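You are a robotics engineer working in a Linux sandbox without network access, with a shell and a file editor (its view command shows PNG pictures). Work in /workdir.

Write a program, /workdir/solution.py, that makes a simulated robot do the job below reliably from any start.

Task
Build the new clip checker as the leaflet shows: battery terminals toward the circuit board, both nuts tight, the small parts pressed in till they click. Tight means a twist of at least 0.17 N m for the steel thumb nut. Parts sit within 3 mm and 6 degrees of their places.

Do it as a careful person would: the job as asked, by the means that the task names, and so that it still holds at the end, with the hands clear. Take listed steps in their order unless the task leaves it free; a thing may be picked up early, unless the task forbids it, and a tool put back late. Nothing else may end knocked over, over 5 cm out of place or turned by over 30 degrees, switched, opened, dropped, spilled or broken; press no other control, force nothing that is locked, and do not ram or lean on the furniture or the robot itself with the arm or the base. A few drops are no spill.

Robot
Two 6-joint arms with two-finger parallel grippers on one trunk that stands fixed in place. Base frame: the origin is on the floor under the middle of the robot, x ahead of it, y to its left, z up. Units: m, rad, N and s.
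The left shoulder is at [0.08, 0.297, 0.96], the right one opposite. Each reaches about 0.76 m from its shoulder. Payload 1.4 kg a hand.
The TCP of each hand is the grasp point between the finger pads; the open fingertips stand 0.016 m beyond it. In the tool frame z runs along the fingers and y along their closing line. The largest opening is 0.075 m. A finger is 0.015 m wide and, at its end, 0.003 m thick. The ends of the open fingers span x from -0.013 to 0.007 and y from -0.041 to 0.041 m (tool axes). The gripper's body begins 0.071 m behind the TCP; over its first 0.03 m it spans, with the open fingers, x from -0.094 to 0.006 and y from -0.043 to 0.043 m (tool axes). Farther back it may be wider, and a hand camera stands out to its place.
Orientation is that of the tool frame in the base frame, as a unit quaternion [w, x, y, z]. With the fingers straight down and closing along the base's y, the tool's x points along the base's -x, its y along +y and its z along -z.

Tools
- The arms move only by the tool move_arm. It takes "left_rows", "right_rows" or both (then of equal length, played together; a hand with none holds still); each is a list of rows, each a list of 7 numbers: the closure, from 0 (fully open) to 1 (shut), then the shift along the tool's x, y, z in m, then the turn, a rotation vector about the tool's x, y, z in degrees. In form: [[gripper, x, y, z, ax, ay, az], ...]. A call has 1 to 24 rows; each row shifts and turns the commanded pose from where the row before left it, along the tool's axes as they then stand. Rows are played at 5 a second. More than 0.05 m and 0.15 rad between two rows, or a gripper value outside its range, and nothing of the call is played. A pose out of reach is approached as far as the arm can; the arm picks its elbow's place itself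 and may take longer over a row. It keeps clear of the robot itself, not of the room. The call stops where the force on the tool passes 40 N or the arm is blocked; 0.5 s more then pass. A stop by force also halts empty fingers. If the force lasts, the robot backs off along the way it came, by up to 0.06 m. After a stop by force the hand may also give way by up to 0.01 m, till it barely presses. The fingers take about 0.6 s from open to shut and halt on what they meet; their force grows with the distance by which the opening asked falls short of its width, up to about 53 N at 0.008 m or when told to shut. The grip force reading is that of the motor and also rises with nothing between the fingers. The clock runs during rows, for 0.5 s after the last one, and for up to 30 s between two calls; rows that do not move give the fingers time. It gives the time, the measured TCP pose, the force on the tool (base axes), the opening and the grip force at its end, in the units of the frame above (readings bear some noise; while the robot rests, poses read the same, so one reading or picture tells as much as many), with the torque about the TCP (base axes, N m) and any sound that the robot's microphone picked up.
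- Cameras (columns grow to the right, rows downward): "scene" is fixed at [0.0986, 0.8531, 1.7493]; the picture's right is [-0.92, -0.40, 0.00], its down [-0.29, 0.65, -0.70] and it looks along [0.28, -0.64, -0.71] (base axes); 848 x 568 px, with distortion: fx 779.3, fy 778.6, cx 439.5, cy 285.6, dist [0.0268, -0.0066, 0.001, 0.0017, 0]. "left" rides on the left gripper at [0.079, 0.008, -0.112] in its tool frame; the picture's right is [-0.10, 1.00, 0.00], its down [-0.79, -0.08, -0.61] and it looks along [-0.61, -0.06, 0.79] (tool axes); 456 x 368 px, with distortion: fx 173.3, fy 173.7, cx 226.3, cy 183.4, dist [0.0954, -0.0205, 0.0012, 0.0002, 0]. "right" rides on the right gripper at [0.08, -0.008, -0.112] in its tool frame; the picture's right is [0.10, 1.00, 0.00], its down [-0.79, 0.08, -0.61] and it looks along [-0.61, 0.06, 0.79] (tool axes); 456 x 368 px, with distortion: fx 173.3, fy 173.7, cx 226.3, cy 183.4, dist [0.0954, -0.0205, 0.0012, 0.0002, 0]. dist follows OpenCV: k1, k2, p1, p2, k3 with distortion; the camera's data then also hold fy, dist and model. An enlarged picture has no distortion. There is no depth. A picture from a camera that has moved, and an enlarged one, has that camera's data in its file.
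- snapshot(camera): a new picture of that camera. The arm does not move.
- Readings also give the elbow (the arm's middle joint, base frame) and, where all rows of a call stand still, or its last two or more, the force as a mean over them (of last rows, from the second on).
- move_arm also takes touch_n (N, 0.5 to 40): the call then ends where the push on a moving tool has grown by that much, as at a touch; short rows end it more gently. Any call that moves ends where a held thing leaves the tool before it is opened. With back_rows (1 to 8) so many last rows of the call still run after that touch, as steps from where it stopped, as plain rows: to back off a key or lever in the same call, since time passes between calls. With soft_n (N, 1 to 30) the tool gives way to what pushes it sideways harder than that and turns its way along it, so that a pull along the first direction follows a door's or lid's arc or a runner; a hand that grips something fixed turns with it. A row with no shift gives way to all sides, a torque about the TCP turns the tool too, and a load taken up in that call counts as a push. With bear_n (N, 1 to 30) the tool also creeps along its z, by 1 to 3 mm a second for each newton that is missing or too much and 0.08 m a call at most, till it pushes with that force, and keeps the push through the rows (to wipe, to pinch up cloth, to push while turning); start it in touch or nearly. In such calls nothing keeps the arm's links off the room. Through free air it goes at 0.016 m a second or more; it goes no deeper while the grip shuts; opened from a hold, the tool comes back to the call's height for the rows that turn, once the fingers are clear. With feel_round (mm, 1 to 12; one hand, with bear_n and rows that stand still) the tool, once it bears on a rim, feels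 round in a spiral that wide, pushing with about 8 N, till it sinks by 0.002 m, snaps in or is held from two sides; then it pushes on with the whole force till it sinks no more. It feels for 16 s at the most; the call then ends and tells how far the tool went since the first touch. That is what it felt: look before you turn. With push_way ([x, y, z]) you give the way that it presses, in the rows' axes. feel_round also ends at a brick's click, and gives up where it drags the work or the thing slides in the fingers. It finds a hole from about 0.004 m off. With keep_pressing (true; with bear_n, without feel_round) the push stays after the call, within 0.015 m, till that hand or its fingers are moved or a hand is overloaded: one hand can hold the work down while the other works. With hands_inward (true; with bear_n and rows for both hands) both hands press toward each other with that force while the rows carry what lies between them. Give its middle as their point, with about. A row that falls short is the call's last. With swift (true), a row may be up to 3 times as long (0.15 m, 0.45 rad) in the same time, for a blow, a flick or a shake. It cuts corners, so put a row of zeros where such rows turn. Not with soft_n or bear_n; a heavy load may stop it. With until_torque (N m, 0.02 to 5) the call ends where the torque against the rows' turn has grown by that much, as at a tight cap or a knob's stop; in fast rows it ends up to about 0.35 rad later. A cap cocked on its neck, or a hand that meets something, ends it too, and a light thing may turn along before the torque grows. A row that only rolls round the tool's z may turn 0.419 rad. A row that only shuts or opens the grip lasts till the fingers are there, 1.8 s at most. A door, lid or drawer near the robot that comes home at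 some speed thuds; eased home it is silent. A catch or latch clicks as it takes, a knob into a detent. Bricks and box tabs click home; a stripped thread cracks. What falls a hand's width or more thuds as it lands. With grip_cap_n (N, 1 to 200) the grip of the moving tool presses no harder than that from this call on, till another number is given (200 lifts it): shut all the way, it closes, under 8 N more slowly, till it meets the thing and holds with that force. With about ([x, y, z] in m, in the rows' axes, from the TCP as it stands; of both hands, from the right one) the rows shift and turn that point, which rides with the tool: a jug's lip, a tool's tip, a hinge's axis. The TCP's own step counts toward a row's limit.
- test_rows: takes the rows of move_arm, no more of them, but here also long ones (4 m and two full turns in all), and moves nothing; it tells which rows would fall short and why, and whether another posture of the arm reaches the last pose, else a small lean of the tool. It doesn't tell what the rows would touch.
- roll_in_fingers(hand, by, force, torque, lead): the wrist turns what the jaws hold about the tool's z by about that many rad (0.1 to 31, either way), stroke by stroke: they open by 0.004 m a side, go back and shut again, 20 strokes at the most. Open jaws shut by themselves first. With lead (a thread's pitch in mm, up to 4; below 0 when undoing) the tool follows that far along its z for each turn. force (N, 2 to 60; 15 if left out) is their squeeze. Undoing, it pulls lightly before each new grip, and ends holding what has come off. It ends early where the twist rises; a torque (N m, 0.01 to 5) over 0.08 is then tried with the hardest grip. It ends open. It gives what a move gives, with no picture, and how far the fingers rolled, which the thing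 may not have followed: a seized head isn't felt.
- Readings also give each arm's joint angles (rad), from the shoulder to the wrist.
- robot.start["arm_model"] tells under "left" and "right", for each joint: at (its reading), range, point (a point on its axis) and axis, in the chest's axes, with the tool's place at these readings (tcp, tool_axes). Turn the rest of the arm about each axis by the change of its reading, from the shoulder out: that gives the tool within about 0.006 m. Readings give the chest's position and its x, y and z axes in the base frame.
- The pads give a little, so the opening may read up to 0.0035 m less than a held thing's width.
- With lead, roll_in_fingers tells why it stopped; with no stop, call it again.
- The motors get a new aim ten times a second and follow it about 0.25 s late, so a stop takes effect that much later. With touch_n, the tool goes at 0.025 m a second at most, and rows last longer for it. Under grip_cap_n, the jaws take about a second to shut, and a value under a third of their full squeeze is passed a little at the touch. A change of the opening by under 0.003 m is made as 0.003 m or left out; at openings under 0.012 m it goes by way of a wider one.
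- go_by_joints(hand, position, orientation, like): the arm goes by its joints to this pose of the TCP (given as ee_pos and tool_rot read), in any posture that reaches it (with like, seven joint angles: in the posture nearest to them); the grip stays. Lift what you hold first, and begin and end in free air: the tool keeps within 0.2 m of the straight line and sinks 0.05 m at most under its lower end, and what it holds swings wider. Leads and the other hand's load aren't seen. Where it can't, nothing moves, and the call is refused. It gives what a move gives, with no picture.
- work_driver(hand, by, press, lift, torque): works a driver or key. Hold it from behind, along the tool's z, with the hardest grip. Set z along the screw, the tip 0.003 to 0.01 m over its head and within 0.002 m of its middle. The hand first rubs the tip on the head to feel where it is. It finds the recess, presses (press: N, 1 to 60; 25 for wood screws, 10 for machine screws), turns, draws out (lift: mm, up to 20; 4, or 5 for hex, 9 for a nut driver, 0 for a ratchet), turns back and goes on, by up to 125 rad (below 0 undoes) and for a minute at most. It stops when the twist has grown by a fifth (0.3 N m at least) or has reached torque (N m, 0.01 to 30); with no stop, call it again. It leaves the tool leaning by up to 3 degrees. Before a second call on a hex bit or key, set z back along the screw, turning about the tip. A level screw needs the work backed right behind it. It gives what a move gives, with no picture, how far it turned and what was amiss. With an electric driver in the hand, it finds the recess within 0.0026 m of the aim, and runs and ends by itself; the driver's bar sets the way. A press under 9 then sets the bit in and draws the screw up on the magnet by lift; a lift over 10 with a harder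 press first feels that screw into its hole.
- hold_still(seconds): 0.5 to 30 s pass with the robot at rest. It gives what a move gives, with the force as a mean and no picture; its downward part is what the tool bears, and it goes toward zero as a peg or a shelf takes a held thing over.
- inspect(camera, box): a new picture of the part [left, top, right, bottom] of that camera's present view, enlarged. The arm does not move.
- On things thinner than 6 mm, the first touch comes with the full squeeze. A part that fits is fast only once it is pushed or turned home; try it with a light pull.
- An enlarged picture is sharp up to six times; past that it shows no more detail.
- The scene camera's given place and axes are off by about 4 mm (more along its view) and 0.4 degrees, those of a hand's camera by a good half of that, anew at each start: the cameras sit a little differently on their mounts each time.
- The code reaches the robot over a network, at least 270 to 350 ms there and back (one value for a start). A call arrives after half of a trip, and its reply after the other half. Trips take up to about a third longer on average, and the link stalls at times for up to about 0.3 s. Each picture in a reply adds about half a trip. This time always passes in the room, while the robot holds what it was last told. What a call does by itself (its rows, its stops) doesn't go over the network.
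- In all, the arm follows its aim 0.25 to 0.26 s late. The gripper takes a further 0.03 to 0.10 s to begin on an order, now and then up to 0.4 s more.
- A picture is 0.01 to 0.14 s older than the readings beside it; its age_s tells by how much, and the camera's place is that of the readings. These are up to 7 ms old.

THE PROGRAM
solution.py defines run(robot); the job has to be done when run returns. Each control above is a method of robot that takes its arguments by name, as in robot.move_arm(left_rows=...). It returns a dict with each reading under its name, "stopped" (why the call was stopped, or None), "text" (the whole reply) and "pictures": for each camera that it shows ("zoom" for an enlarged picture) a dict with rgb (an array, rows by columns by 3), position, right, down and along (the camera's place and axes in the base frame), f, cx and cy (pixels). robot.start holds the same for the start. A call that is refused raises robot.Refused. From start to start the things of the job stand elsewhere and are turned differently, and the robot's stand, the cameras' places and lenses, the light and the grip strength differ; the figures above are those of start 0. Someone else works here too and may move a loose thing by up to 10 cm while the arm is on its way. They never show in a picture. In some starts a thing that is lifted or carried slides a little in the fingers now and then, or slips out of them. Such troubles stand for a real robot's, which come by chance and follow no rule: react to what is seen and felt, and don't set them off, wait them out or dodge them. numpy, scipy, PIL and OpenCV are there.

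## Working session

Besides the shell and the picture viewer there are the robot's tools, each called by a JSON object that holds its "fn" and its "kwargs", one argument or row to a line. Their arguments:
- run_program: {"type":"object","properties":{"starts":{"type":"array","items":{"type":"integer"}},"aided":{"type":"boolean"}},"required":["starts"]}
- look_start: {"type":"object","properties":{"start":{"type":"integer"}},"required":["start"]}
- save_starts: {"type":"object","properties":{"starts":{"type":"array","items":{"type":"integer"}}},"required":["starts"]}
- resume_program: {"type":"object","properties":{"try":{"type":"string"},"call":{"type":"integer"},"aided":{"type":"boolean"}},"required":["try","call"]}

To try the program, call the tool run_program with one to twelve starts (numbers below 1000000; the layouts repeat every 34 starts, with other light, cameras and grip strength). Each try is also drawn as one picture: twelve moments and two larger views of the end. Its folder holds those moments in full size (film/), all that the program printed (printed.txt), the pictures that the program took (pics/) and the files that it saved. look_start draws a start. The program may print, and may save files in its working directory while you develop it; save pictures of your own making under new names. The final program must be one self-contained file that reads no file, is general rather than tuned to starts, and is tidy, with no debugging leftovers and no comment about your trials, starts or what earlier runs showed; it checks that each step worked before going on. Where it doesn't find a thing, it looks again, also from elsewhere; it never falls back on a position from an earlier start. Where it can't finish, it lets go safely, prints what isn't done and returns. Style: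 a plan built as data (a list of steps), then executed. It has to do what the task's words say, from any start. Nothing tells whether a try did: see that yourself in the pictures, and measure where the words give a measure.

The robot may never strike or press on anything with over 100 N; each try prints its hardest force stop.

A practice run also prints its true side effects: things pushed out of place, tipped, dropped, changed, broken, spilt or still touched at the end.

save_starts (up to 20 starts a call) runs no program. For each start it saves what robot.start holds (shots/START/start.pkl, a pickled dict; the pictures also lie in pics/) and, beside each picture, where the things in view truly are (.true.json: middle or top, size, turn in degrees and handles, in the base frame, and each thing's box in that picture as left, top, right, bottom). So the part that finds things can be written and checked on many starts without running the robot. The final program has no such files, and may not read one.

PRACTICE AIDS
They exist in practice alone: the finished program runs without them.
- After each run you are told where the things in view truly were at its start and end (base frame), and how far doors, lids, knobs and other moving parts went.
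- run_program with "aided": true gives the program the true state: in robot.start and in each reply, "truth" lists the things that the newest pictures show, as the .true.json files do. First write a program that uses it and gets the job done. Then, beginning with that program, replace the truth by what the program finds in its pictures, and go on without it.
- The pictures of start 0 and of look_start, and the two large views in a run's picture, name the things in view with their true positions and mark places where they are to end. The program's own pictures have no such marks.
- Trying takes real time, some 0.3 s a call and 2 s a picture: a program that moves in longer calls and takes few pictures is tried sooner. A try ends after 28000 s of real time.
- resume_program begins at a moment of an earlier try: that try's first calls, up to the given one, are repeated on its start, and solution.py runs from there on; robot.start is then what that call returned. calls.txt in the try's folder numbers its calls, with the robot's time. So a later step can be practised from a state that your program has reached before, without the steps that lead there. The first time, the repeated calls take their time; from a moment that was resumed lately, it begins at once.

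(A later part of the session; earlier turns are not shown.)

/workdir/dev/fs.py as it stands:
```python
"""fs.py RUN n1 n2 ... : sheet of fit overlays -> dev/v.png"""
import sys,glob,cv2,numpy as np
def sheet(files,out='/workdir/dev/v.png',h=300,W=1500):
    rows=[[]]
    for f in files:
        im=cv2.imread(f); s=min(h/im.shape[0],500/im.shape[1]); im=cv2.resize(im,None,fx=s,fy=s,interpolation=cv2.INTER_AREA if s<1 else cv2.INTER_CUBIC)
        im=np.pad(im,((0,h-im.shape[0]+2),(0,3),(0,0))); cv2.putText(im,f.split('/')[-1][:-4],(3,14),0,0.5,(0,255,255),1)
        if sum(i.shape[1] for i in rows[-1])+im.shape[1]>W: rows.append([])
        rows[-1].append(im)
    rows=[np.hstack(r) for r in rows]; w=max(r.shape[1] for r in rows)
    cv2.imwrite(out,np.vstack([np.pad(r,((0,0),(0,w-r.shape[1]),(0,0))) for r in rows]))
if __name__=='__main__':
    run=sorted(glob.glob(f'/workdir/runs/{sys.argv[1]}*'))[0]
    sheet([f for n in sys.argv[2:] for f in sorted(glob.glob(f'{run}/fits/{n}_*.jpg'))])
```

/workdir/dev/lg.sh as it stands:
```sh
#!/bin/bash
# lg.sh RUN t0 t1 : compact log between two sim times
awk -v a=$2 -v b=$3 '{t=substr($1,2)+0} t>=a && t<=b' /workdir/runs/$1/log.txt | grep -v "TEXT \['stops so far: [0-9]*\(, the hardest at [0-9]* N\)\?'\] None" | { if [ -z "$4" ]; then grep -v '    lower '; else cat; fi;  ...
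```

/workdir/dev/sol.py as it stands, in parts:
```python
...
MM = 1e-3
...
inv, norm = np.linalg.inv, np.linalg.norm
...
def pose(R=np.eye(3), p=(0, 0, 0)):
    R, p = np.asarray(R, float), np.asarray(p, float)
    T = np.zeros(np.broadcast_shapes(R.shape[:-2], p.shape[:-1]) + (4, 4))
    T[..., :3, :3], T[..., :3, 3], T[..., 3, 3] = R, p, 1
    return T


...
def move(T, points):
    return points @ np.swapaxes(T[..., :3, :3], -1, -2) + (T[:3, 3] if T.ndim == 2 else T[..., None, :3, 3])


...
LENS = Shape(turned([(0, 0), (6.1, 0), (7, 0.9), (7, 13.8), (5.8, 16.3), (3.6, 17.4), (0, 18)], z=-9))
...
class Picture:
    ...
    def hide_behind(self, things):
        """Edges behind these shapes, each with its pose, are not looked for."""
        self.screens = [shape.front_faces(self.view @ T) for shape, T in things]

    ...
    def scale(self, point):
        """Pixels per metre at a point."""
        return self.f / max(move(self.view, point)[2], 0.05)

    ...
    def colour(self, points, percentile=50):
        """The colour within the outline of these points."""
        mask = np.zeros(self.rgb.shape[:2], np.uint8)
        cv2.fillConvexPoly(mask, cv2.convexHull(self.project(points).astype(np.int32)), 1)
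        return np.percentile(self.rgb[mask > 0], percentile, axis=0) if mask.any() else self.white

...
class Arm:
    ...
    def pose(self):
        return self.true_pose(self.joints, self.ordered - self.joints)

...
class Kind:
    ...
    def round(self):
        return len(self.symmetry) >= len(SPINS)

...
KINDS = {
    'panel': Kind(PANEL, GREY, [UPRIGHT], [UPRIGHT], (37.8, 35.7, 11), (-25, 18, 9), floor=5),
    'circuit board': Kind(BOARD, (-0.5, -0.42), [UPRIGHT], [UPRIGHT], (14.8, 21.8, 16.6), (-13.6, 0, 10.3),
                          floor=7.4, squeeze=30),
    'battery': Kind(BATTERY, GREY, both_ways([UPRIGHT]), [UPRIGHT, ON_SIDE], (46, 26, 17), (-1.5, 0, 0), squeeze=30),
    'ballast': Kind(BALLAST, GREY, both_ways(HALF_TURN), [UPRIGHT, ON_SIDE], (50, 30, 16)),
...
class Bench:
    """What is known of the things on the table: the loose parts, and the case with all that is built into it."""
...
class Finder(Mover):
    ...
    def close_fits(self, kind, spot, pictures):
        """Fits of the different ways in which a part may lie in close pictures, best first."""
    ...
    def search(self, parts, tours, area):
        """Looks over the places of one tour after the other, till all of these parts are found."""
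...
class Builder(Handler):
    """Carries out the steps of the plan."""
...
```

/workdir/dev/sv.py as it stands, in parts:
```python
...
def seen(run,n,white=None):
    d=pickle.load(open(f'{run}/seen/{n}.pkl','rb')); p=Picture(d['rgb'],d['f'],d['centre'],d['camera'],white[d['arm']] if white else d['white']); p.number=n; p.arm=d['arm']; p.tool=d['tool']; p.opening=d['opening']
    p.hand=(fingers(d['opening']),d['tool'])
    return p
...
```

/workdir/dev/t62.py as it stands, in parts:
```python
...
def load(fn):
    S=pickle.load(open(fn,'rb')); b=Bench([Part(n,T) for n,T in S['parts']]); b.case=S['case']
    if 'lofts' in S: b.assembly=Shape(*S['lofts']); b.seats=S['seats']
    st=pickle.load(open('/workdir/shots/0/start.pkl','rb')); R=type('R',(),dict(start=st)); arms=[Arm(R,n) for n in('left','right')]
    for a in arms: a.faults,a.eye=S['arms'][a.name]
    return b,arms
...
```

```bash
cd /workdir; awk '/STEP 5/,/STEP 6/' runs/036_start0/log.txt | grep -v "    lower \|TEXT \['stops" | sed -e 's/ c[0-9]*\]/]/' | tr -s ' ' | cut -c1-165; W=170 dev/lg.sh 036_start0 3880 3990
```

```text
[1557s] STEP 5 panel cpu 143.564 real 2521.2993
[1557s] ROUTE panel left cost 2.1975 [0.39 0.62 1.19 0. ] direct True lean 19.9989 opening 0.0538 tip [-25. 18.34 8.06]
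[1567s] fit105 sight panel pics [160] share 0.66 len 2799 at [575.8 277. 748.2] tilt 0.4 moved [-1.2 0.72 -1.54 0.25 0.37 0.2 ]
[1579s] at grip: miss [-0.37 -0.79 -1.55 -0.21 0.05 0.07] F [-1. -0.3 0.9]
[1581s] shut: opening 37.1 of 37.8 moved [-0.46 -0.45 -1.71 -0.16 -0.02 0.1 ] grip force 40.6
[1584s] fit106 held panel pics [161] share 0.63 len 2599 at [574.2 274.7 779.1] tilt 1.1 moved [-0.68 0.09 -1.59 -0.07 0.12 0.19] opening 0.0371
[1584s] give True [515.53 77.07 787.7 ] tilt 0.0 lean 20.1158 opening 0.0538 q [0.42 0.88 1.24 0.71 1.72 0.4 ]
[1594s] fit107 held panel pics [162] share 0.61 len 2593 at [514.3 77.7 815.4] tilt 0.8 moved [ 0.04 0.01 0.02 -0.03 -0.07 -0.02] opening 0.0371
[1594s] fit108 case pics [163] share 0.53 len 1417 at [516.1 77.4 748.9] tilt 0.6 moved [ 0.55 0.35 -0.82 -0.59 0.13 -0.06]
[1598s] fit109 held panel pics [164] share 0.61 len 2538 at [516.5 76.3 810.5] tilt 0.4 moved [-0.01 0.01 0. 0.01 -0.04 0. ] opening 0.0371
[1598s] fit110 case pics [165] share 0.53 len 1411 at [516. 77.8 748.3] tilt 1.1 moved [-0.07 0.42 -0.55 -0.44 0.3 -0.15]
[1636s] lowered 2.7736 miss [0.08 0.08 2.77]
[1639s] fit111 held panel pics [166] share 0.61 len 2596 at [515.2 77.8 802.4] tilt 1.4 moved [ 0.01 0. 0.01 -0.03 0.01 -0.01] opening 0.0371
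[1639s] fit112 case pics [167] share 0.51 len 1082 at [516.3 77.5 746.4] tilt 1.6 moved [ 0.25 -0.34 -1.9 -0.43 0.29 -0.4 ]
[1658s] lowered 21.7709 miss [ 2.15 -0.3 21.77]
[1660s] fit113 held panel pics [168] share 0.62 len 2515 at [516.4 78.3 805.3] tilt 1.5 moved [-0.01 -0. 0.02 -0. -0. -0. ] opening 0.0371
[1660s] fit114 case pics [169] share 0.55 len 1414 at [516.2 77.6 744.3] tilt 2.2 moved [-0.04 0.06 -2.17 -0.44 0.32 0.02]
[1675s] lowered 23.5244 miss [ 0.46 0.43 23.52]
[1677s] fit115 held panel pics [170] share 0.61 len 2543 at [517.8 78.5 805.2] tilt 1.9 moved [-0.01 0.01 -0.01 -0.03 -0.01 -0.01] opening 0.0371
[1677s] fit116 case pics [171] share 0.56 len 1394 at [516.2 74.4 744.2] tilt 2.4 moved [-0.04 -3.12 -0.09 -0.26 -0.03 -0.05]
[1691s] lowered 23.1756 miss [ 1. 0.71 23.18]
[1694s] fit117 held panel pics [172] share 0.61 len 2538 at [518.4 76. 805.7] tilt 2.1 moved [ 0.01 0.01 0.02 -0.04 0.01 0.01] opening 0.0371
[1694s] fit118 case pics [173] share 0.56 len 1367 at [516.6 74.7 744.7] tilt 2.4 moved [ 0.39 0.23 0.49 -0.09 -0.05 0.04]
[1708s] lowered 23.6491 miss [ 1.27 -1.4 23.65]
[1711s] fit119 held panel pics [174] share 0.61 len 2588 at [517. 75.9 806.5] tilt 2.4 moved [ 0.03 0.03 -0.01 -0.02 0.07 0. ] opening 0.0371
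[1711s] fit120 case pics [175] share 0.54 len 1373 at [515.9 76.7 746.8] tilt 2.9 moved [-0.67 2.02 2.13 -0.53 -0.12 -0.29]
[1725s] lowered 22.8557 miss [ 1.29 -0.32 22.86]
[1762s] TROUBLE the panel does not go into its place
[1771s] lead panel 0.64 [577.56 277.32 749.36]
[1784s] fit121 panel pics [177, 178] share 0.62 len 2574 at [577.1 277.2 749.3] tilt 0.3 lead panel ways [1085.01] rivals {}
[1784s] missing []
[1784s] ROUTE panel left cost 8.198 [3.39 0.62 4.19 0. ] direct True lean 19.9992 opening 0.0538 tip [-25. 18.34 8.06]
[1793s] fit122 sight panel pics [179] share 0.65 len 2830 at [576.4 277.7 748.3] tilt 0.4 moved [-0.95 0.53 -1.38 0.26 0.34 -0.07]
[1806s] at grip: miss [-0.23 -0.54 -1.09 -0.02 0.16 -0.07] F [-1.8 0.4 -0.5]
[1809s] shut: opening 37.1 of 37.8 moved [-0.45 -0.72 -1.2 -0.06 0.28 0.03] grip force 41.6
[1812s] fit123 held panel pics [180] share 0.63 len 2610 at [575.6 275.9 778.5] tilt 1.1 moved [-0.36 0.14 -0.62 -0.03 -0.11 0.33] opening 0.0371
[1812s] give True [515.53 77.07 787.7 ] tilt 0.0 lean 19.8905 opening 0.0538 q [0.42 0.88 1.23 0.72 1.72 0.41]
[1821s] fit124 held panel pics [181] share 0.61 len 2604 at [515.9 78.1 815.8] tilt 0.9 moved [ 0.03 -0.02 -0.02 -0.04 -0.07 -0.02] opening 0.0371
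[1821s] fit125 case pics [182] share 0.54 len 1414 at [516.1 77.6 749.3] tilt 0.4 moved [ 0.57 0.49 -0.39 -0.41 0.03 -0.13]
[1826s] fit126 held panel pics [183] share 0.61 len 2593 at [516.7 76.3 810.3] tilt 0.4 moved [ 0. -0.01 0. -0.01 0.01 -0.01] opening 0.0371
[1826s] fit127 case pics [184] share 0.52 len 1382 at [515.8 76.9 748.5] tilt 1.1 moved [-0.35 -0.62 -0.85 -0.53 0.46 -0.04]
[1857s] lowered 2.1147 miss [ 0.69 -0.12 2.11]
[1863s] fit128 case pics [185] share 0.57 len 3810 at [516. 77. 749.4] tilt 0.5 moved [ 0.42 -0.06 -0.32 -0.22 0.5 -0.31]
[1872s] fit129 case pics [186] share 0.64 len 3092 at [516.1 77.5 749.8] tilt 0.5 moved [ 0.55 0.38 0.08 -0.51 0.08 0.01]
[1872s] fit130 measure panel pics [185, 186] share 0.62 len 2634 at [515.4 77.1 787.9] tilt 0.2 off [-0.07 -0.14 0.16 0.22 0.04 0.08]
[1872s] STEP 6 nut cpu 170.9653 real 3189.2034
[3881s] shut: opening 12.8 of 14.0 moved [-0.63 0.18 -0.52 0.17 -0.12 0.15] grip force 37.3
[3884s] fit263 held green lens [311] share 0.41 len 67 at [373.7 -14.8 789.4] tilt 91.9 moved [-1.01 -0.37 -0.72 -0. -0.01 0. ] o128
[3884s] give False [401.87 -88. 759.77] tilt 12.0 lean 42.9855 o3 q [ 0.7 0.54 2.26 -0.22 2.02 0.46]
[3898s] fit264 held green lens [312] share 0.47 len 68 at [402.3 -86.5 797.6] tilt 11.8 moved [-0.05 0. 0.05 0.01 0.08 -0.01] o128
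[3917s] fit265 sight green lens [313] share 0.45 len 86 at [409.7 -83.6 756.5] tilt 6.3 moved [ 6.69 2.52 -2.21 -6.31 0.47 -0.91]
[3917s] ROUTE green lens left cost 2.6303 [0.08 1.55 1. 0. ] direct True lean 10.0 o3 tip [-2.14 0. -2.24]
[3935s] fit266 sight green lens [314] share 0.37 len 90 at [404.7 -86.2 760.9] tilt 2.0 moved [ 0.01 -1.23 2.18 -1.19 -1.55 -0.9 ]
[3941s] TROUBLE the green lens is not where it was
[3975s] lead green lens 0.57 [404.52 -85.94 759.8 ]
[3990s] fit267 green lens [320, 321] share 0.73 len 119 at [402.6 -85.6 758.9] tilt 162.0 lead green lens ways [62.2 28.12] rivals {}
[3990s] missing []
[3990s] ROUTE green lens right cost 23.2248 [1.01 1.33 inf 0. ] direct False lean 37.0114 o3 tip [-1.31 0. 1.76]
```

```bash
cd /workdir; grep "green lens" runs/036_start0/log.txt | sed -e 's/ c[0-9]*\]/]/' | tr -s ' ' | cut -c1-150 | grep -v "held" | head -24; python3 dev/fs.py 036_start0 262 263 264 265 266 267
```

```text
[235s] lead green lens 0.66 [316.51 -16.2 750.7 ]
[427s] fit11 green lens pics [62, 63] share 0.56 len 97 at [317.1 -15.5 757.3] tilt 90.4 lead green lens ways [33.85 19.31] rivals {}
[3532s] STEP 12 green lens cpu 249.8692 real 5890.3001
[3532s] ROUTE green lens right cost 14.6734 [1.79 3.09 inf 0. ] direct False lean 49.9998 opening 0.03 tip [ 0.12 0. -3.01]
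[3548s] fit239 sight green lens pics [287] share 0.54 len 91 at [318.7 -14.2 755.9] tilt 91.9 moved [ 1.97 0.81 -0.76 1.33 -1.3 -0.32]
[3600s] fit242 sight green lens pics [290] share 0.59 len 85 at [382.2 56.5 764.3] tilt 1.6 moved [-0.67 -0.69 5.61 -1.34 -0.91 0.6 ]
[3600s] ROUTE green lens left cost 2.6303 [0.08 1.55 1. 0. ] direct True lean 10.0 opening 0.03 tip [-2.14 0. -2.24]
[3620s] fit243 sight green lens pics [291] share 0.52 len 89 at [384.4 53.6 758.4] tilt 2.9 moved [ 1.59 -3.11 -0.32 1.87 -2.23 -1.05]
[3695s] fit251 measure green lens pics [297, 298] share 0.32 len 62 at [527.3 54.7 795.5] tilt 3.2 off [ 0.15 0.12 -6.15 -0.03 3.24 -0. ]
[3695s] fit252 stray green lens pics [297, 298] share 0.41 len 82 at [524.7 58.1 800.2] tilt 47.3 colour True
[3695s] ROUTE green lens left cost 16.5987 [4.56 3.11 3.36 0. ] direct False lean 27.2901 opening 0.02 tip [-0.13 0. -0.49]
[3760s] fit256 sight green lens pics [302] share 0.57 len 85 at [401.1 -89. 764.3] tilt 2.4 moved [ 1.61 0.55 5.59 -0.23 2.34 -0.24]
[3765s] lead green lens 0.54 [401.86 -89.25 762.18]
[3785s] fit257 green lens pics [304, 305] share 0.55 len 108 at [401. -88.1 757.4] tilt 175.4 lead green lens ways [37.7 18.18] rivals {}
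[3785s] ROUTE green lens right cost 25.456 [1.79 1.33 inf 0. ] direct False lean 49.9992 opening 0.03 tip [-1.01 0. 1.86]
[3806s] fit258 sight green lens pics [306] share 0.47 len 98 at [401.5 -87.2 755.5] tilt 179.3 moved [ 1.42 1.67 -3.17 0.42 0.59 -3.25]
[3849s] fit261 sight green lens pics [309] share 0.47 len 97 at [375.2 -13.7 761. ] tilt 90.6 moved [0.17 0.58 4.29 0.91 0.02 0.68]
[3849s] ROUTE green lens right cost 16.7283 [0.97 2.33 inf 0. ] direct False lean 35.0 opening 0.03 tip [ 0.53 0. -2.58]
[3870s] fit262 sight green lens pics [310] share 0.46 len 84 at [375. -13.8 756.5] tilt 91.8 moved [-0.19 0.29 -0.17 1.3 1.26 0. ]
[3917s] fit265 sight green lens pics [313] share 0.45 len 86 at [409.7 -83.6 756.5] tilt 6.3 moved [ 6.69 2.52 -2.21 -6.31 0.47 -0.91]
[3917s] ROUTE green lens left cost 2.6303 [0.08 1.55 1. 0. ] direct True lean 10.0 opening 0.03 tip [-2.14 0. -2.24]
[3935s] fit266 sight green lens pics [314] share 0.37 len 90 at [404.7 -86.2 760.9] tilt 2.0 moved [ 0.01 -1.23 2.18 -1.19 -1.55 -0.9 ]
[3941s] TROUBLE the green lens is not where it was
[3975s] lead green lens 0.57 [404.52 -85.94 759.8 ]
```

View /workdir/dev/v.png

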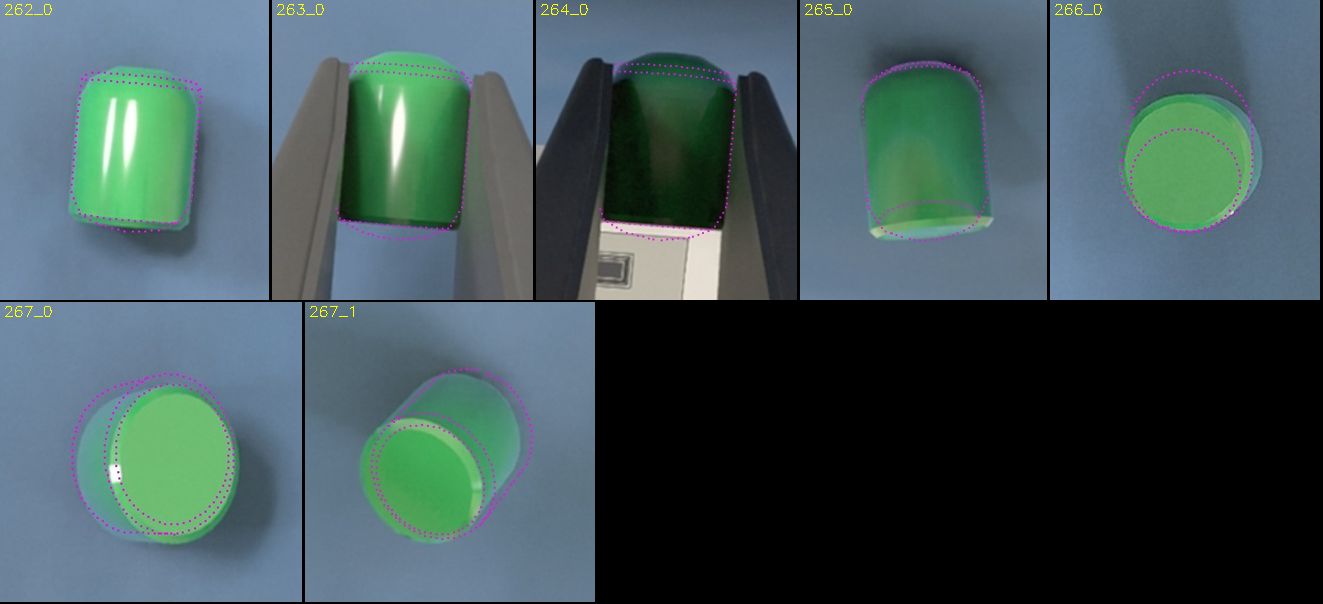

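```bash
cd /workdir; W=150 dev/lg.sh 036_start0 3620 3760 | grep -v " case "; python3 dev/fs.py 036_start0 243 247 249 252 254 256 257 258
```

```text
[3620s] fit243 sight green lens [291] share 0.52 len 89 at [384.4 53.6 758.4] tilt 2.9 moved [ 1.59 -3.11 -0.32 1.87 -2.23 -1.05]
[3628s] at grip: miss [-0.29 0.02 0.39 -0.11 0.07 -0.18] F [0.6 0.5 1.1]
[3630s] shut: opening 12.6 of 14.0 moved [-0.26 0.82 -0.74 0.25 0.02 -0.1 ] grip force 38.4
[3633s] fit244 held green lens [292] share 0.51 len 66 at [384.9 53. 791.7] tilt 3.2 moved [-0.36 -0.08 -0.12 -0.07 0.25 -0.01] o126
[3633s] give True [527.18 54.88 801.7 ] tilt 0.0 lean 9.7537 o3 q [ 0.61 0.98 1.07 1.03 1.73 -2.01]
[3643s] fit245 held green lens [293] share 0.51 len 67 at [527.3 52.6 840. ] tilt 0.7 moved [ 0.02 -0.03 -0.05 0.01 0.4 0. ] o126
[3649s] fit247 held green lens [295] share 0.49 len 67 at [530.7 52.7 814.1] tilt 0.5 moved [ 0.04 0.02 -0.03 -0.04 -0.03 -0.01] o126
[3676s] lowered 0.7244 miss [ 0.64 -0.62 0.72]
[3695s] fit251 measure green lens [297, 298] share 0.32 len 62 at [527.3 54.7 795.5] tilt 3.2 off [ 0.15 0.12 -6.15 -0.03 3.24 -0. ]
[3695s] fit252 stray green lens [297, 298] share 0.41 len 82 at [524.7 58.1 800.2] tilt 47.3 colour True
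[3695s] ROUTE green lens left cost 16.5987 [4.56 3.11 3.36 0. ] direct False lean 27.2901 o2 tip [-0.13 0. -0.49]
[3731s] at grip: miss [-0.12 -0.74 -0.91 -0.01 0.05 0.04] F [ 0.4 -0.6 0.8]
[3733s] shut: opening 12.6 of 14.0 moved [-0.15 0.25 -1.36 -0.07 0.02 -0.13] grip force 37.8
[3736s] fit254 held green lens [300] share 0.37 len 78 at [529.3 56.1 835.1] tilt 46.6 moved [-1.64 0.3 -1.02 0.06 0.42 0.02] o126
[3736s] give False [400. -88. 758.7] tilt 0.0 lean 19.5809 o3 q [ 1.05 1.02 1.24 0.81 1.91 -1.83]
[3744s] fit255 held green lens [301] share 0.44 len 78 at [402.3 -89.1 798. ] tilt 1.3 moved [-0.09 0.06 -0.22 0.03 1.01 0.01] o126
[3760s] fit256 sight green lens [302] share 0.57 len 85 at [401.1 -89. 764.3] tilt 2.4 moved [ 1.61 0.55 5.59 -0.23 2.34 -0.24]
```

View /workdir/dev/v.png

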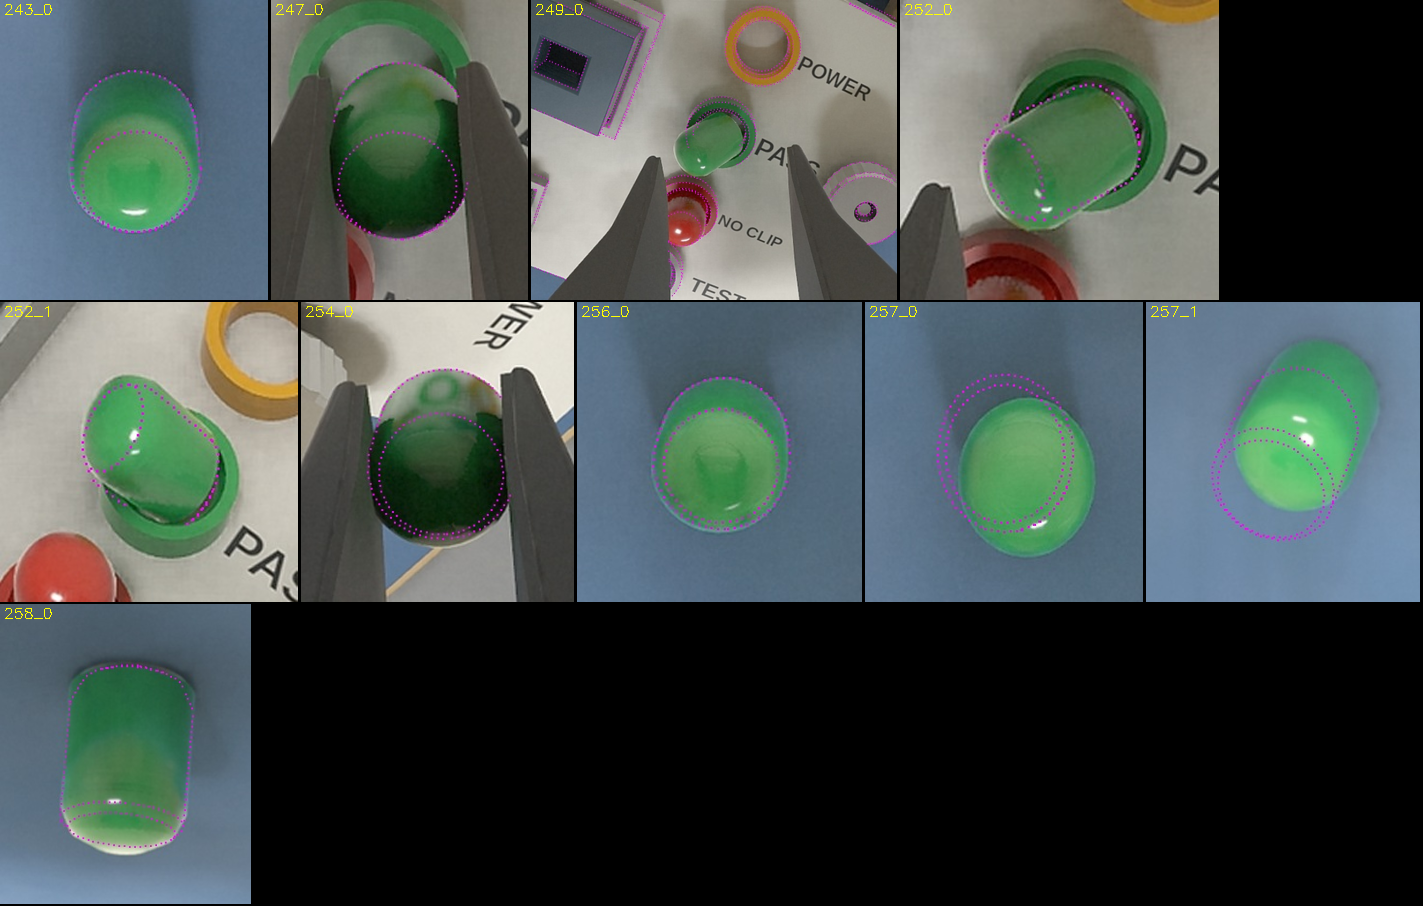

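```bash
cd /workdir; python3 - <<'E'
import re,glob,pickle,cv2,numpy as np
items=[]
for f in sorted(glob.glob('runs/0[23]*_start*/log.txt')):
    for l in open(f):
        m=re.search(r'fit(\d+) (\w+) lens pics \[([^\]]*)\] share ([\d.]+) len (\d+) at \[([^\]]*)\] tilt ([\d.]+) lead .* ways \[([^\]]*)\]',l)
        if m and not 35<float(m.group(7))<145: items.append((f.split('/')[1],m.group(1),m.group(3),m.group(4),m.group(7),m.group(8),m.group(6)))
ims=[]
for k,it in enumerate(items):
    print(k,*it[:6])
    for n in it[2].split(',')[:2]:
        try: d=pickle.load(open(f'runs/{it[0]}/seen/{int(n)}.pkl','rb'))
        except Exception: continue
        p=np.linalg.inv(d['camera'])@np.r_[np.array(it[6].split(),float)/1e3,1]; c=(np.array(d['centre'])+d['f']*p[:2]/p[2]); r=d['f']*0.016/p[2]
        im=cv2.resize(cv2.getRectSubPix(d['rgb'],(int(2*r),int(2*r)),tuple(map(float,c))),(150,150)); im=(255*(im/255.)**0.7).astype(np.uint8); cv2.putText(im,str(k),(2,14),0,0.5,(255,255,0),1); ims.append(im)
while len(ims)%10: ims.append(ims[0]*0)
cv2.imwrite('dev/v.png',np.vstack([np.hstack(ims[i:i+10]) for i in range(0,len(ims),10)])[...,::-1])
pickle.dump(items,open('/tmp/standing.pkl','wb'))
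E
```

```text
0 028_start4 6 50, 51 0.74 179.7 0.51
1 028_start4 213 262, 263 0.51 176.4 0.62
2 028_start4 215 266, 267, 268, 269 0.45 0.5 0.98
3 028_start4 217 272, 273, 274, 275 0.44 1.0 0.94
4 028_start4 231 290, 291, 292, 293 0.46 1.2 0.9
5 033_start16 215 271, 272, 273, 274 0.48 0.7 23.24 22.74
6 033_start16 236 296, 297, 298, 299 0.58 0.2 31.95 27.1 
7 033_start17 234 285, 286, 287 0.50 0.9 25.39 20.69
8 033_start4 6 50, 51 0.74 179.7 58.41 30.2 
9 033_start4 214 261, 262 0.50 175.1 33.18 20.66
10 033_start4 220 269, 270, 271, 272 0.54 0.5 29.4  27.86
11 035_start12 244 291, 292, 293 0.59 0.7 34.13 29.46
12 035_start12 259 307, 308, 309, 310 0.60 0.7 33.8  28.53
13 035_start12 274 324, 325, 326, 327 0.58 1.1 32.33 28.13
14 035_start12 300 352, 353, 354 0.59 0.4 33.78 29.38
15 035_start2 186 234, 235, 236, 237 0.56 1.4 30.05 25.71
16 035_start2 202 253, 254, 255, 256 0.38 178.9 20.48 19.61
17 035_start2 224 278, 279 0.68 179.7 52.84 26.06
18 035_start3 176 230, 231, 232, 233 0.51 0.8 25.76 21.97
19 035_start3 206 263, 264, 265 0.55 0.4 29.9  26.11
20 036_start0 257 304, 305 0.55 175.4 37.7  18.18
21 036_start0 267 320, 321 0.73 162.0 62.2  28.12
```

View /workdir/dev/v.png

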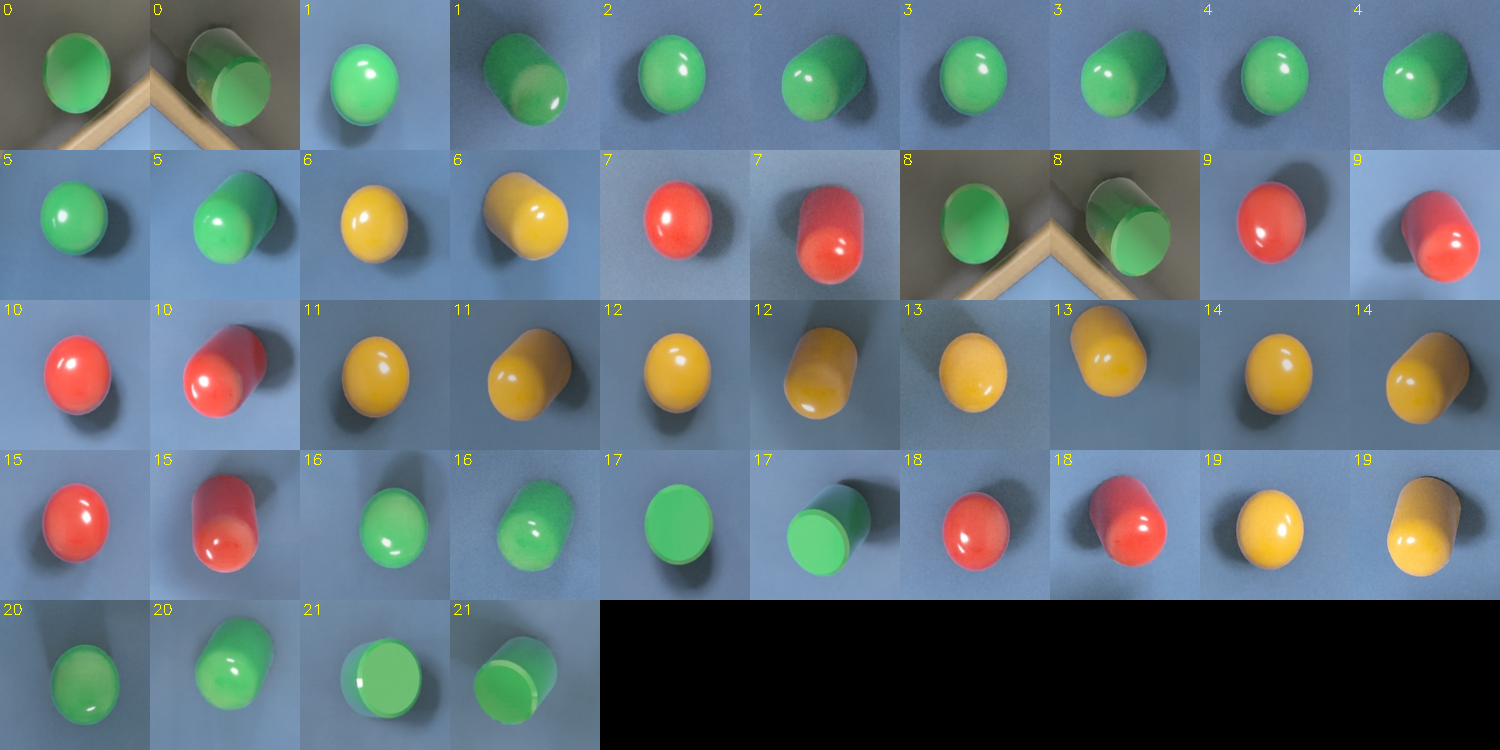

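```bash
cd /workdir/dev; sed -n 22,92p src/c_pictures.py; grep -n "GOLD_BAND" src/*
```

```text
        tone = cv2.GaussianBlur(np.log(rgb.astype(np.float32) + 25), (0, 0), 0.9)
        self.gx, self.gy = (cv2.Sobel(tone, cv2.CV_32F, d, 1 - d, scale=1 / 8) for d in (1, 0))
        self.noise = max(float(np.median(np.sqrt(sum(self.products()[:2]))[::4, ::4])), 0.003)
        self.maps = {}
        self.stand(camera)

    def products(self):
        return [(a * b).sum(2) for a, b in ((self.gx, self.gx), (self.gy, self.gy), (self.gx, self.gy))]

    def stand(self, camera):
        self.camera, self.view, self.screens = camera, inv(camera), []

    def hide_behind(self, things):
        """Edges behind these shapes, each with its pose, are not looked for."""
        self.screens = [shape.front_faces(self.view @ T) for shape, T in things]

    def without(self, shape, T):
        """This picture with the edges of a known shape wiped out."""
        other, keep = copy.copy(self), np.ones(self.rgb.shape, np.float32)
        col, row = self.outline(shape, T, 1)[1].round().astype(int).T
        keep[row, col] = 0
        keep = cv2.blur(cv2.erode(keep, np.ones((5, 5))), (3, 3))
        other.gx, other.gy, other.maps = self.gx * keep, self.gy * keep, {}
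        return other

    def pixels(self, local):
        return local[..., :2] / local[..., 2:] * self.f + self.centre

    def project(self, points):
        return self.pixels(move(self.view, points))

    def scale(self, point):
        """Pixels per metre at a point."""
        return self.f / max(move(self.view, point)[2], 0.05)

    def on_level(self, pixel, z):
        ray = self.camera[:3, :3] @ np.r_[(pixel - self.centre) / self.f, 1]
        return self.camera[:3, 3] + ray * (z - self.camera[2, 3]) / ray[2]

    def shows(self, point, border):
        """Whether a point is in plain view, with a border (m) round it."""
        local, rim = move(self.view, point), border * self.scale(point)
        px = self.pixels(local)
        return (local[2] > 0 and (px > rim).all() and (px < self.size - rim).all()
                and not (self.screens and covered(local[None], self.screens)[0]))

    def colour(self, points, percentile=50):
        """The colour within the outline of these points."""
        mask = np.zeros(self.rgb.shape[:2], np.uint8)
        cv2.fillConvexPoly(mask, cv2.convexHull(self.project(points).astype(np.int32)), 1)
        return np.percentile(self.rgb[mask > 0], percentile, axis=0) if mask.any() else self.white

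    @cached_property
    def spots(self):
        """Points over the bench where edges of several directions come together: things may lie there."""
        scale = self.scale(self.on_level(self.size / 2, MAT))
        xx, yy, xy = self.products()
        weight = (xx + yy) / (xx + yy + (3 * self.noise) ** 2) ** 2
        xx, yy, xy = (cv2.GaussianBlur(layer * weight, (0, 0), 5.5 * MM * scale) for layer in (xx, yy, xy))
        corner = ((xx + yy) / 2 - np.hypot((xx - yy) / 2, xy)) * scale
        rows, cols = np.nonzero((corner == cv2.dilate(corner, np.ones((13, 13)))) & (corner > 120))
        return [self.on_level(np.array(px), MAT + 5 * MM) for px in zip(cols, rows)]

    def outline(self, shape, T, spacing):
        """Points along the visible edges of a shape: in its own frame, as pixels, and their normals."""
        M = self.view @ T
        ends = move(M, shape.ends)
        front = np.einsum('eki,ei->ek', shape.sides @ M[:3, :3].T, ends[:, 0] + ends[:, 1]) < 0
        use = np.nonzero(np.where(shape.sharp, front[:, 0] | front[:, 1], front[:, 0] != front[:, 1])
                         & (ends[:, :, 2].min(1) > 0.01))[0]
        flat = self.pixels(ends[use])
src/b_shapes.py:91:GOLD_BAND = grid([10, 21.5], [-13, 13], [-7.5, 7.5]) * MM
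src/g_finding.py:221:            return [max(fits, key=lambda fit: sum(picture.colour(move(fit.pose, GOLD_BAND), 90) @ (1, 0, -1)
```

```bash
cd /workdir/dev; cat > t71.py <<'E'
from t62 import *
items=pickle.load(open('/tmp/standing.pkl','rb'))
for k,it in enumerate(items):
    run='/workdir/runs/'+it[0]; P=[seen(run,int(n)) for n in it[2].split(',')]
    st=sorted(glob.glob(run+'/state/*.pkl'))[0]; S=pickle.load(open(st,'rb')); b=Bench([]); b.case=S['case']; F=Builder.__new__(Builder); F.bench=b
    for p in P: p.hide_behind([p.hand])
    kind=KINDS['green lens']; f=F.close_fits(kind,np.array(it[6].split(),float)*MM,P[:2])[0]
    out=[]
    for p,s in zip(P[:2],f.slips):
        pts=move(f.pose,LENS.points); pts=pts[pts[:,2]>f.pose[2,3]+3*MM]; c=pts.mean(0); pts=c+(pts-c)*0.9
        out.append((p.colour(pts,99.7)-p.colour(pts,70)).min()/p.white.mean())
    print(k,'DOWN' if k in(0,8,17,21) else 'up',round(f.pose[2,2],1),round(f.share,2),np.array(out),(norm(f.slips,axis=1)/P[0].scale(f.pose[:3,3])*1e3).round(1),[(p.colour(pts,99.7)-p.colour(pts,70)).astype(int) for p in P[:2]])
E
python3 t71.py
```

```text
0 DOWN -1.0 0.74 [0.12 0.13] [0.5 0.2] [array([21, 29, 23]), array([32, 24, 23])]
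1 up -1.0 0.5 [0.22 0.58] [3.6 0.6] [array([178,  40, 131]), array([162,  93, 157])]
2 up -1.0 0.47 [0.44 0.44] [0.6 2.1] [array([176,  71, 152]), array([163,  71, 144])]
3 up -1.0 0.43 [0.42 0.48] [1.6 2.5] [array([171,  68, 147]), array([177,  77, 153])]
4 up -1.0 0.46 [0.43 0.46] [0.8 1.8] [array([173,  69, 149]), array([172,  74, 150])]
5 up -1.0 0.46 [0.54 0.42] [1.  1.6] [array([167,  71, 162]), array([189,  55, 154])]
6 up -1.0 0.52 [0.22 0.22] [0.5 1.8] [array([ 29,  84, 208]), array([ 29,  85, 202])]
7 up -1.0 0.44 [0.02 0.14] [1.5 4.5] [array([  3, 187, 200]), array([ 26, 176, 178])]
8 DOWN -1.0 0.74 [0.1  0.12] [0.3 0.2] [array([18, 28, 25]), array([32, 23, 22])]
9 up -1.0 0.5 [0.21 0.01] [1.1 4. ] [array([ 38, 186, 191]), array([  1, 183, 188])]
10 up -1.0 0.46 [0.01 0.02] [0.4 1.8] [array([  2, 190, 198]), array([  3, 189, 198])]
11 up -1.0 0.49 [0.14 0.14] [0.6 1.1] [array([ 22,  71, 170]), array([ 22,  66, 154])]
12 up -1.0 0.5 [0.17 0.4 ] [0.6 1.5] [array([ 26,  80, 190]), array([ 61, 107, 169])]
13 up 1.0 0.57 [0.16 0.04] [0.5 6.2] [array([ 27,  76, 150]), array([27, 21,  6])]
14 up -1.0 0.49 [0.14 0.16] [0.7 2.3] [array([ 21,  71, 172]), array([ 24,  71, 162])]
15 up -1.0 0.51 [0.14 0.31] [1.6 2.9] [array([ 22, 191, 199]), array([ 49, 187, 193])]
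16 up -1.0 0.49 [0.44 0.07] [3.9 4.2] [array([166,  70, 144]), array([25, 12, 21])]
17 DOWN -1.0 0.68 [0.04 0.02] [0.8 1.7] [array([16,  6, 29]), array([20,  3, 61])]
18 up -1.0 0.47 [0.19 0.07] [1.5 3.5] [array([ 32, 187, 194]), array([ 12, 189, 193])]
19 up -1.0 0.47 [0.02 0.05] [0.9 2.6] [array([  3,  72, 204]), array([  9,  77, 198])]
20 up -1.0 0.54 [0.07 0.05] [3.5 4.1] [array([21, 10, 25]), array([17,  9,  8])]
21 DOWN -1.0 0.72 [0.6  0.23] [1.3 1.4] [array([178,  88, 172]), array([57, 33, 51])]
```

```bash
cd /workdir/dev; cat > t71.py <<'E'
from t62 import *
items=pickle.load(open('/tmp/standing.pkl','rb'))
for k,it in enumerate(items):
    run='/workdir/runs/'+it[0]; P=[seen(run,int(n)) for n in it[2].split(',')]
    st=sorted(glob.glob(run+'/state/*.pkl'))[0]; S=pickle.load(open(st,'rb')); b=Bench([]); b.case=S['case']; F=Builder.__new__(Builder); F.bench=b
    for p in P: p.hide_behind([p.hand])
    kind=KINDS['green lens']; out=[]
    for Q in (P[:2],P):
        fs=F.close_fits(kind,np.array(it[6].split(),float)*MM,Q); up,down=sorted(fs,key=lambda f:-f.pose[2,2])
        out.append(f'{len(Q)}: up {up.share:.2f} down {down.share:.2f} diff {down.share-up.share:+.2f}')
    pts=move(up.pose,LENS.points); pts=pts[pts[:,2]>up.pose[2,3]+3*MM]; c=pts.mean(0); pts=c+(pts-c)*0.9
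    print(k,'DOWN' if k in(0,8,17,21) else 'up  ',*out,[int((p.colour(pts,99.7)-p.colour(pts,70)).max()) for p in P])
E
python3 t71.py
```

```text
0 DOWN 2: up 0.53 down 0.74 diff +0.21 2: up 0.53 down 0.74 diff +0.21 [37, 37]
1 up   2: up 0.44 down 0.50 diff +0.06 2: up 0.44 down 0.50 diff +0.06 [179, 162]
2 up   2: up 0.47 down 0.47 diff -0.00 4: up 0.46 down 0.39 diff -0.07 [176, 164, 184, 161]
3 up   2: up 0.48 down 0.43 diff -0.05 4: up 0.44 down 0.37 diff -0.07 [172, 172, 172, 152]
4 up   2: up 0.37 down 0.46 diff +0.09 4: up 0.46 down 0.37 diff -0.08 [173, 170, 185, 147]
5 up   2: up 0.47 down 0.46 diff -0.01 4: up 0.48 down 0.41 diff -0.07 [167, 180, 174, 161]
6 up   2: up 0.55 down 0.52 diff -0.03 4: up 0.57 down 0.45 diff -0.13 [208, 198, 197, 188]
7 up   2: up 0.49 down 0.44 diff -0.05 3: up 0.50 down 0.39 diff -0.10 [201, 176, 182]
8 DOWN 2: up 0.54 down 0.74 diff +0.20 2: up 0.54 down 0.74 diff +0.20 [35, 33]
9 up   2: up 0.46 down 0.50 diff +0.04 2: up 0.46 down 0.50 diff +0.04 [190, 193]
10 up   2: up 0.42 down 0.46 diff +0.04 4: up 0.55 down 0.45 diff -0.09 [197, 195, 192, 200]
11 up   2: up 0.55 down 0.49 diff -0.07 3: up 0.59 down 0.46 diff -0.13 [170, 152, 157]
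12 up   2: up 0.56 down 0.50 diff -0.06 4: up 0.60 down 0.46 diff -0.14 [189, 169, 163, 164]
13 up   2: up 0.57 down 0.48 diff -0.09 4: up 0.58 down 0.46 diff -0.12 [150, 18, 19, 18]
14 up   2: up 0.54 down 0.49 diff -0.04 3: up 0.59 down 0.46 diff -0.12 [171, 160, 168]
15 up   2: up 0.55 down 0.51 diff -0.04 4: up 0.55 down 0.43 diff -0.13 [202, 193, 193, 172]
16 up   2: up 0.50 down 0.49 diff -0.01 4: up 0.44 down 0.38 diff -0.05 [163, 158, 175, 174]
17 DOWN 2: up 0.50 down 0.68 diff +0.18 2: up 0.50 down 0.68 diff +0.18 [31, 63]
18 up   2: up 0.50 down 0.47 diff -0.03 4: up 0.51 down 0.40 diff -0.11 [194, 198, 198, 199]
19 up   2: up 0.53 down 0.47 diff -0.06 3: up 0.55 down 0.44 diff -0.11 [200, 196, 193]
20 up   2: up 0.41 down 0.54 diff +0.13 2: up 0.41 down 0.54 diff +0.13 [110, 17]
21 DOWN 2: up 0.52 down 0.72 diff +0.20 2: up 0.52 down 0.72 diff +0.20 [140, 59]
```

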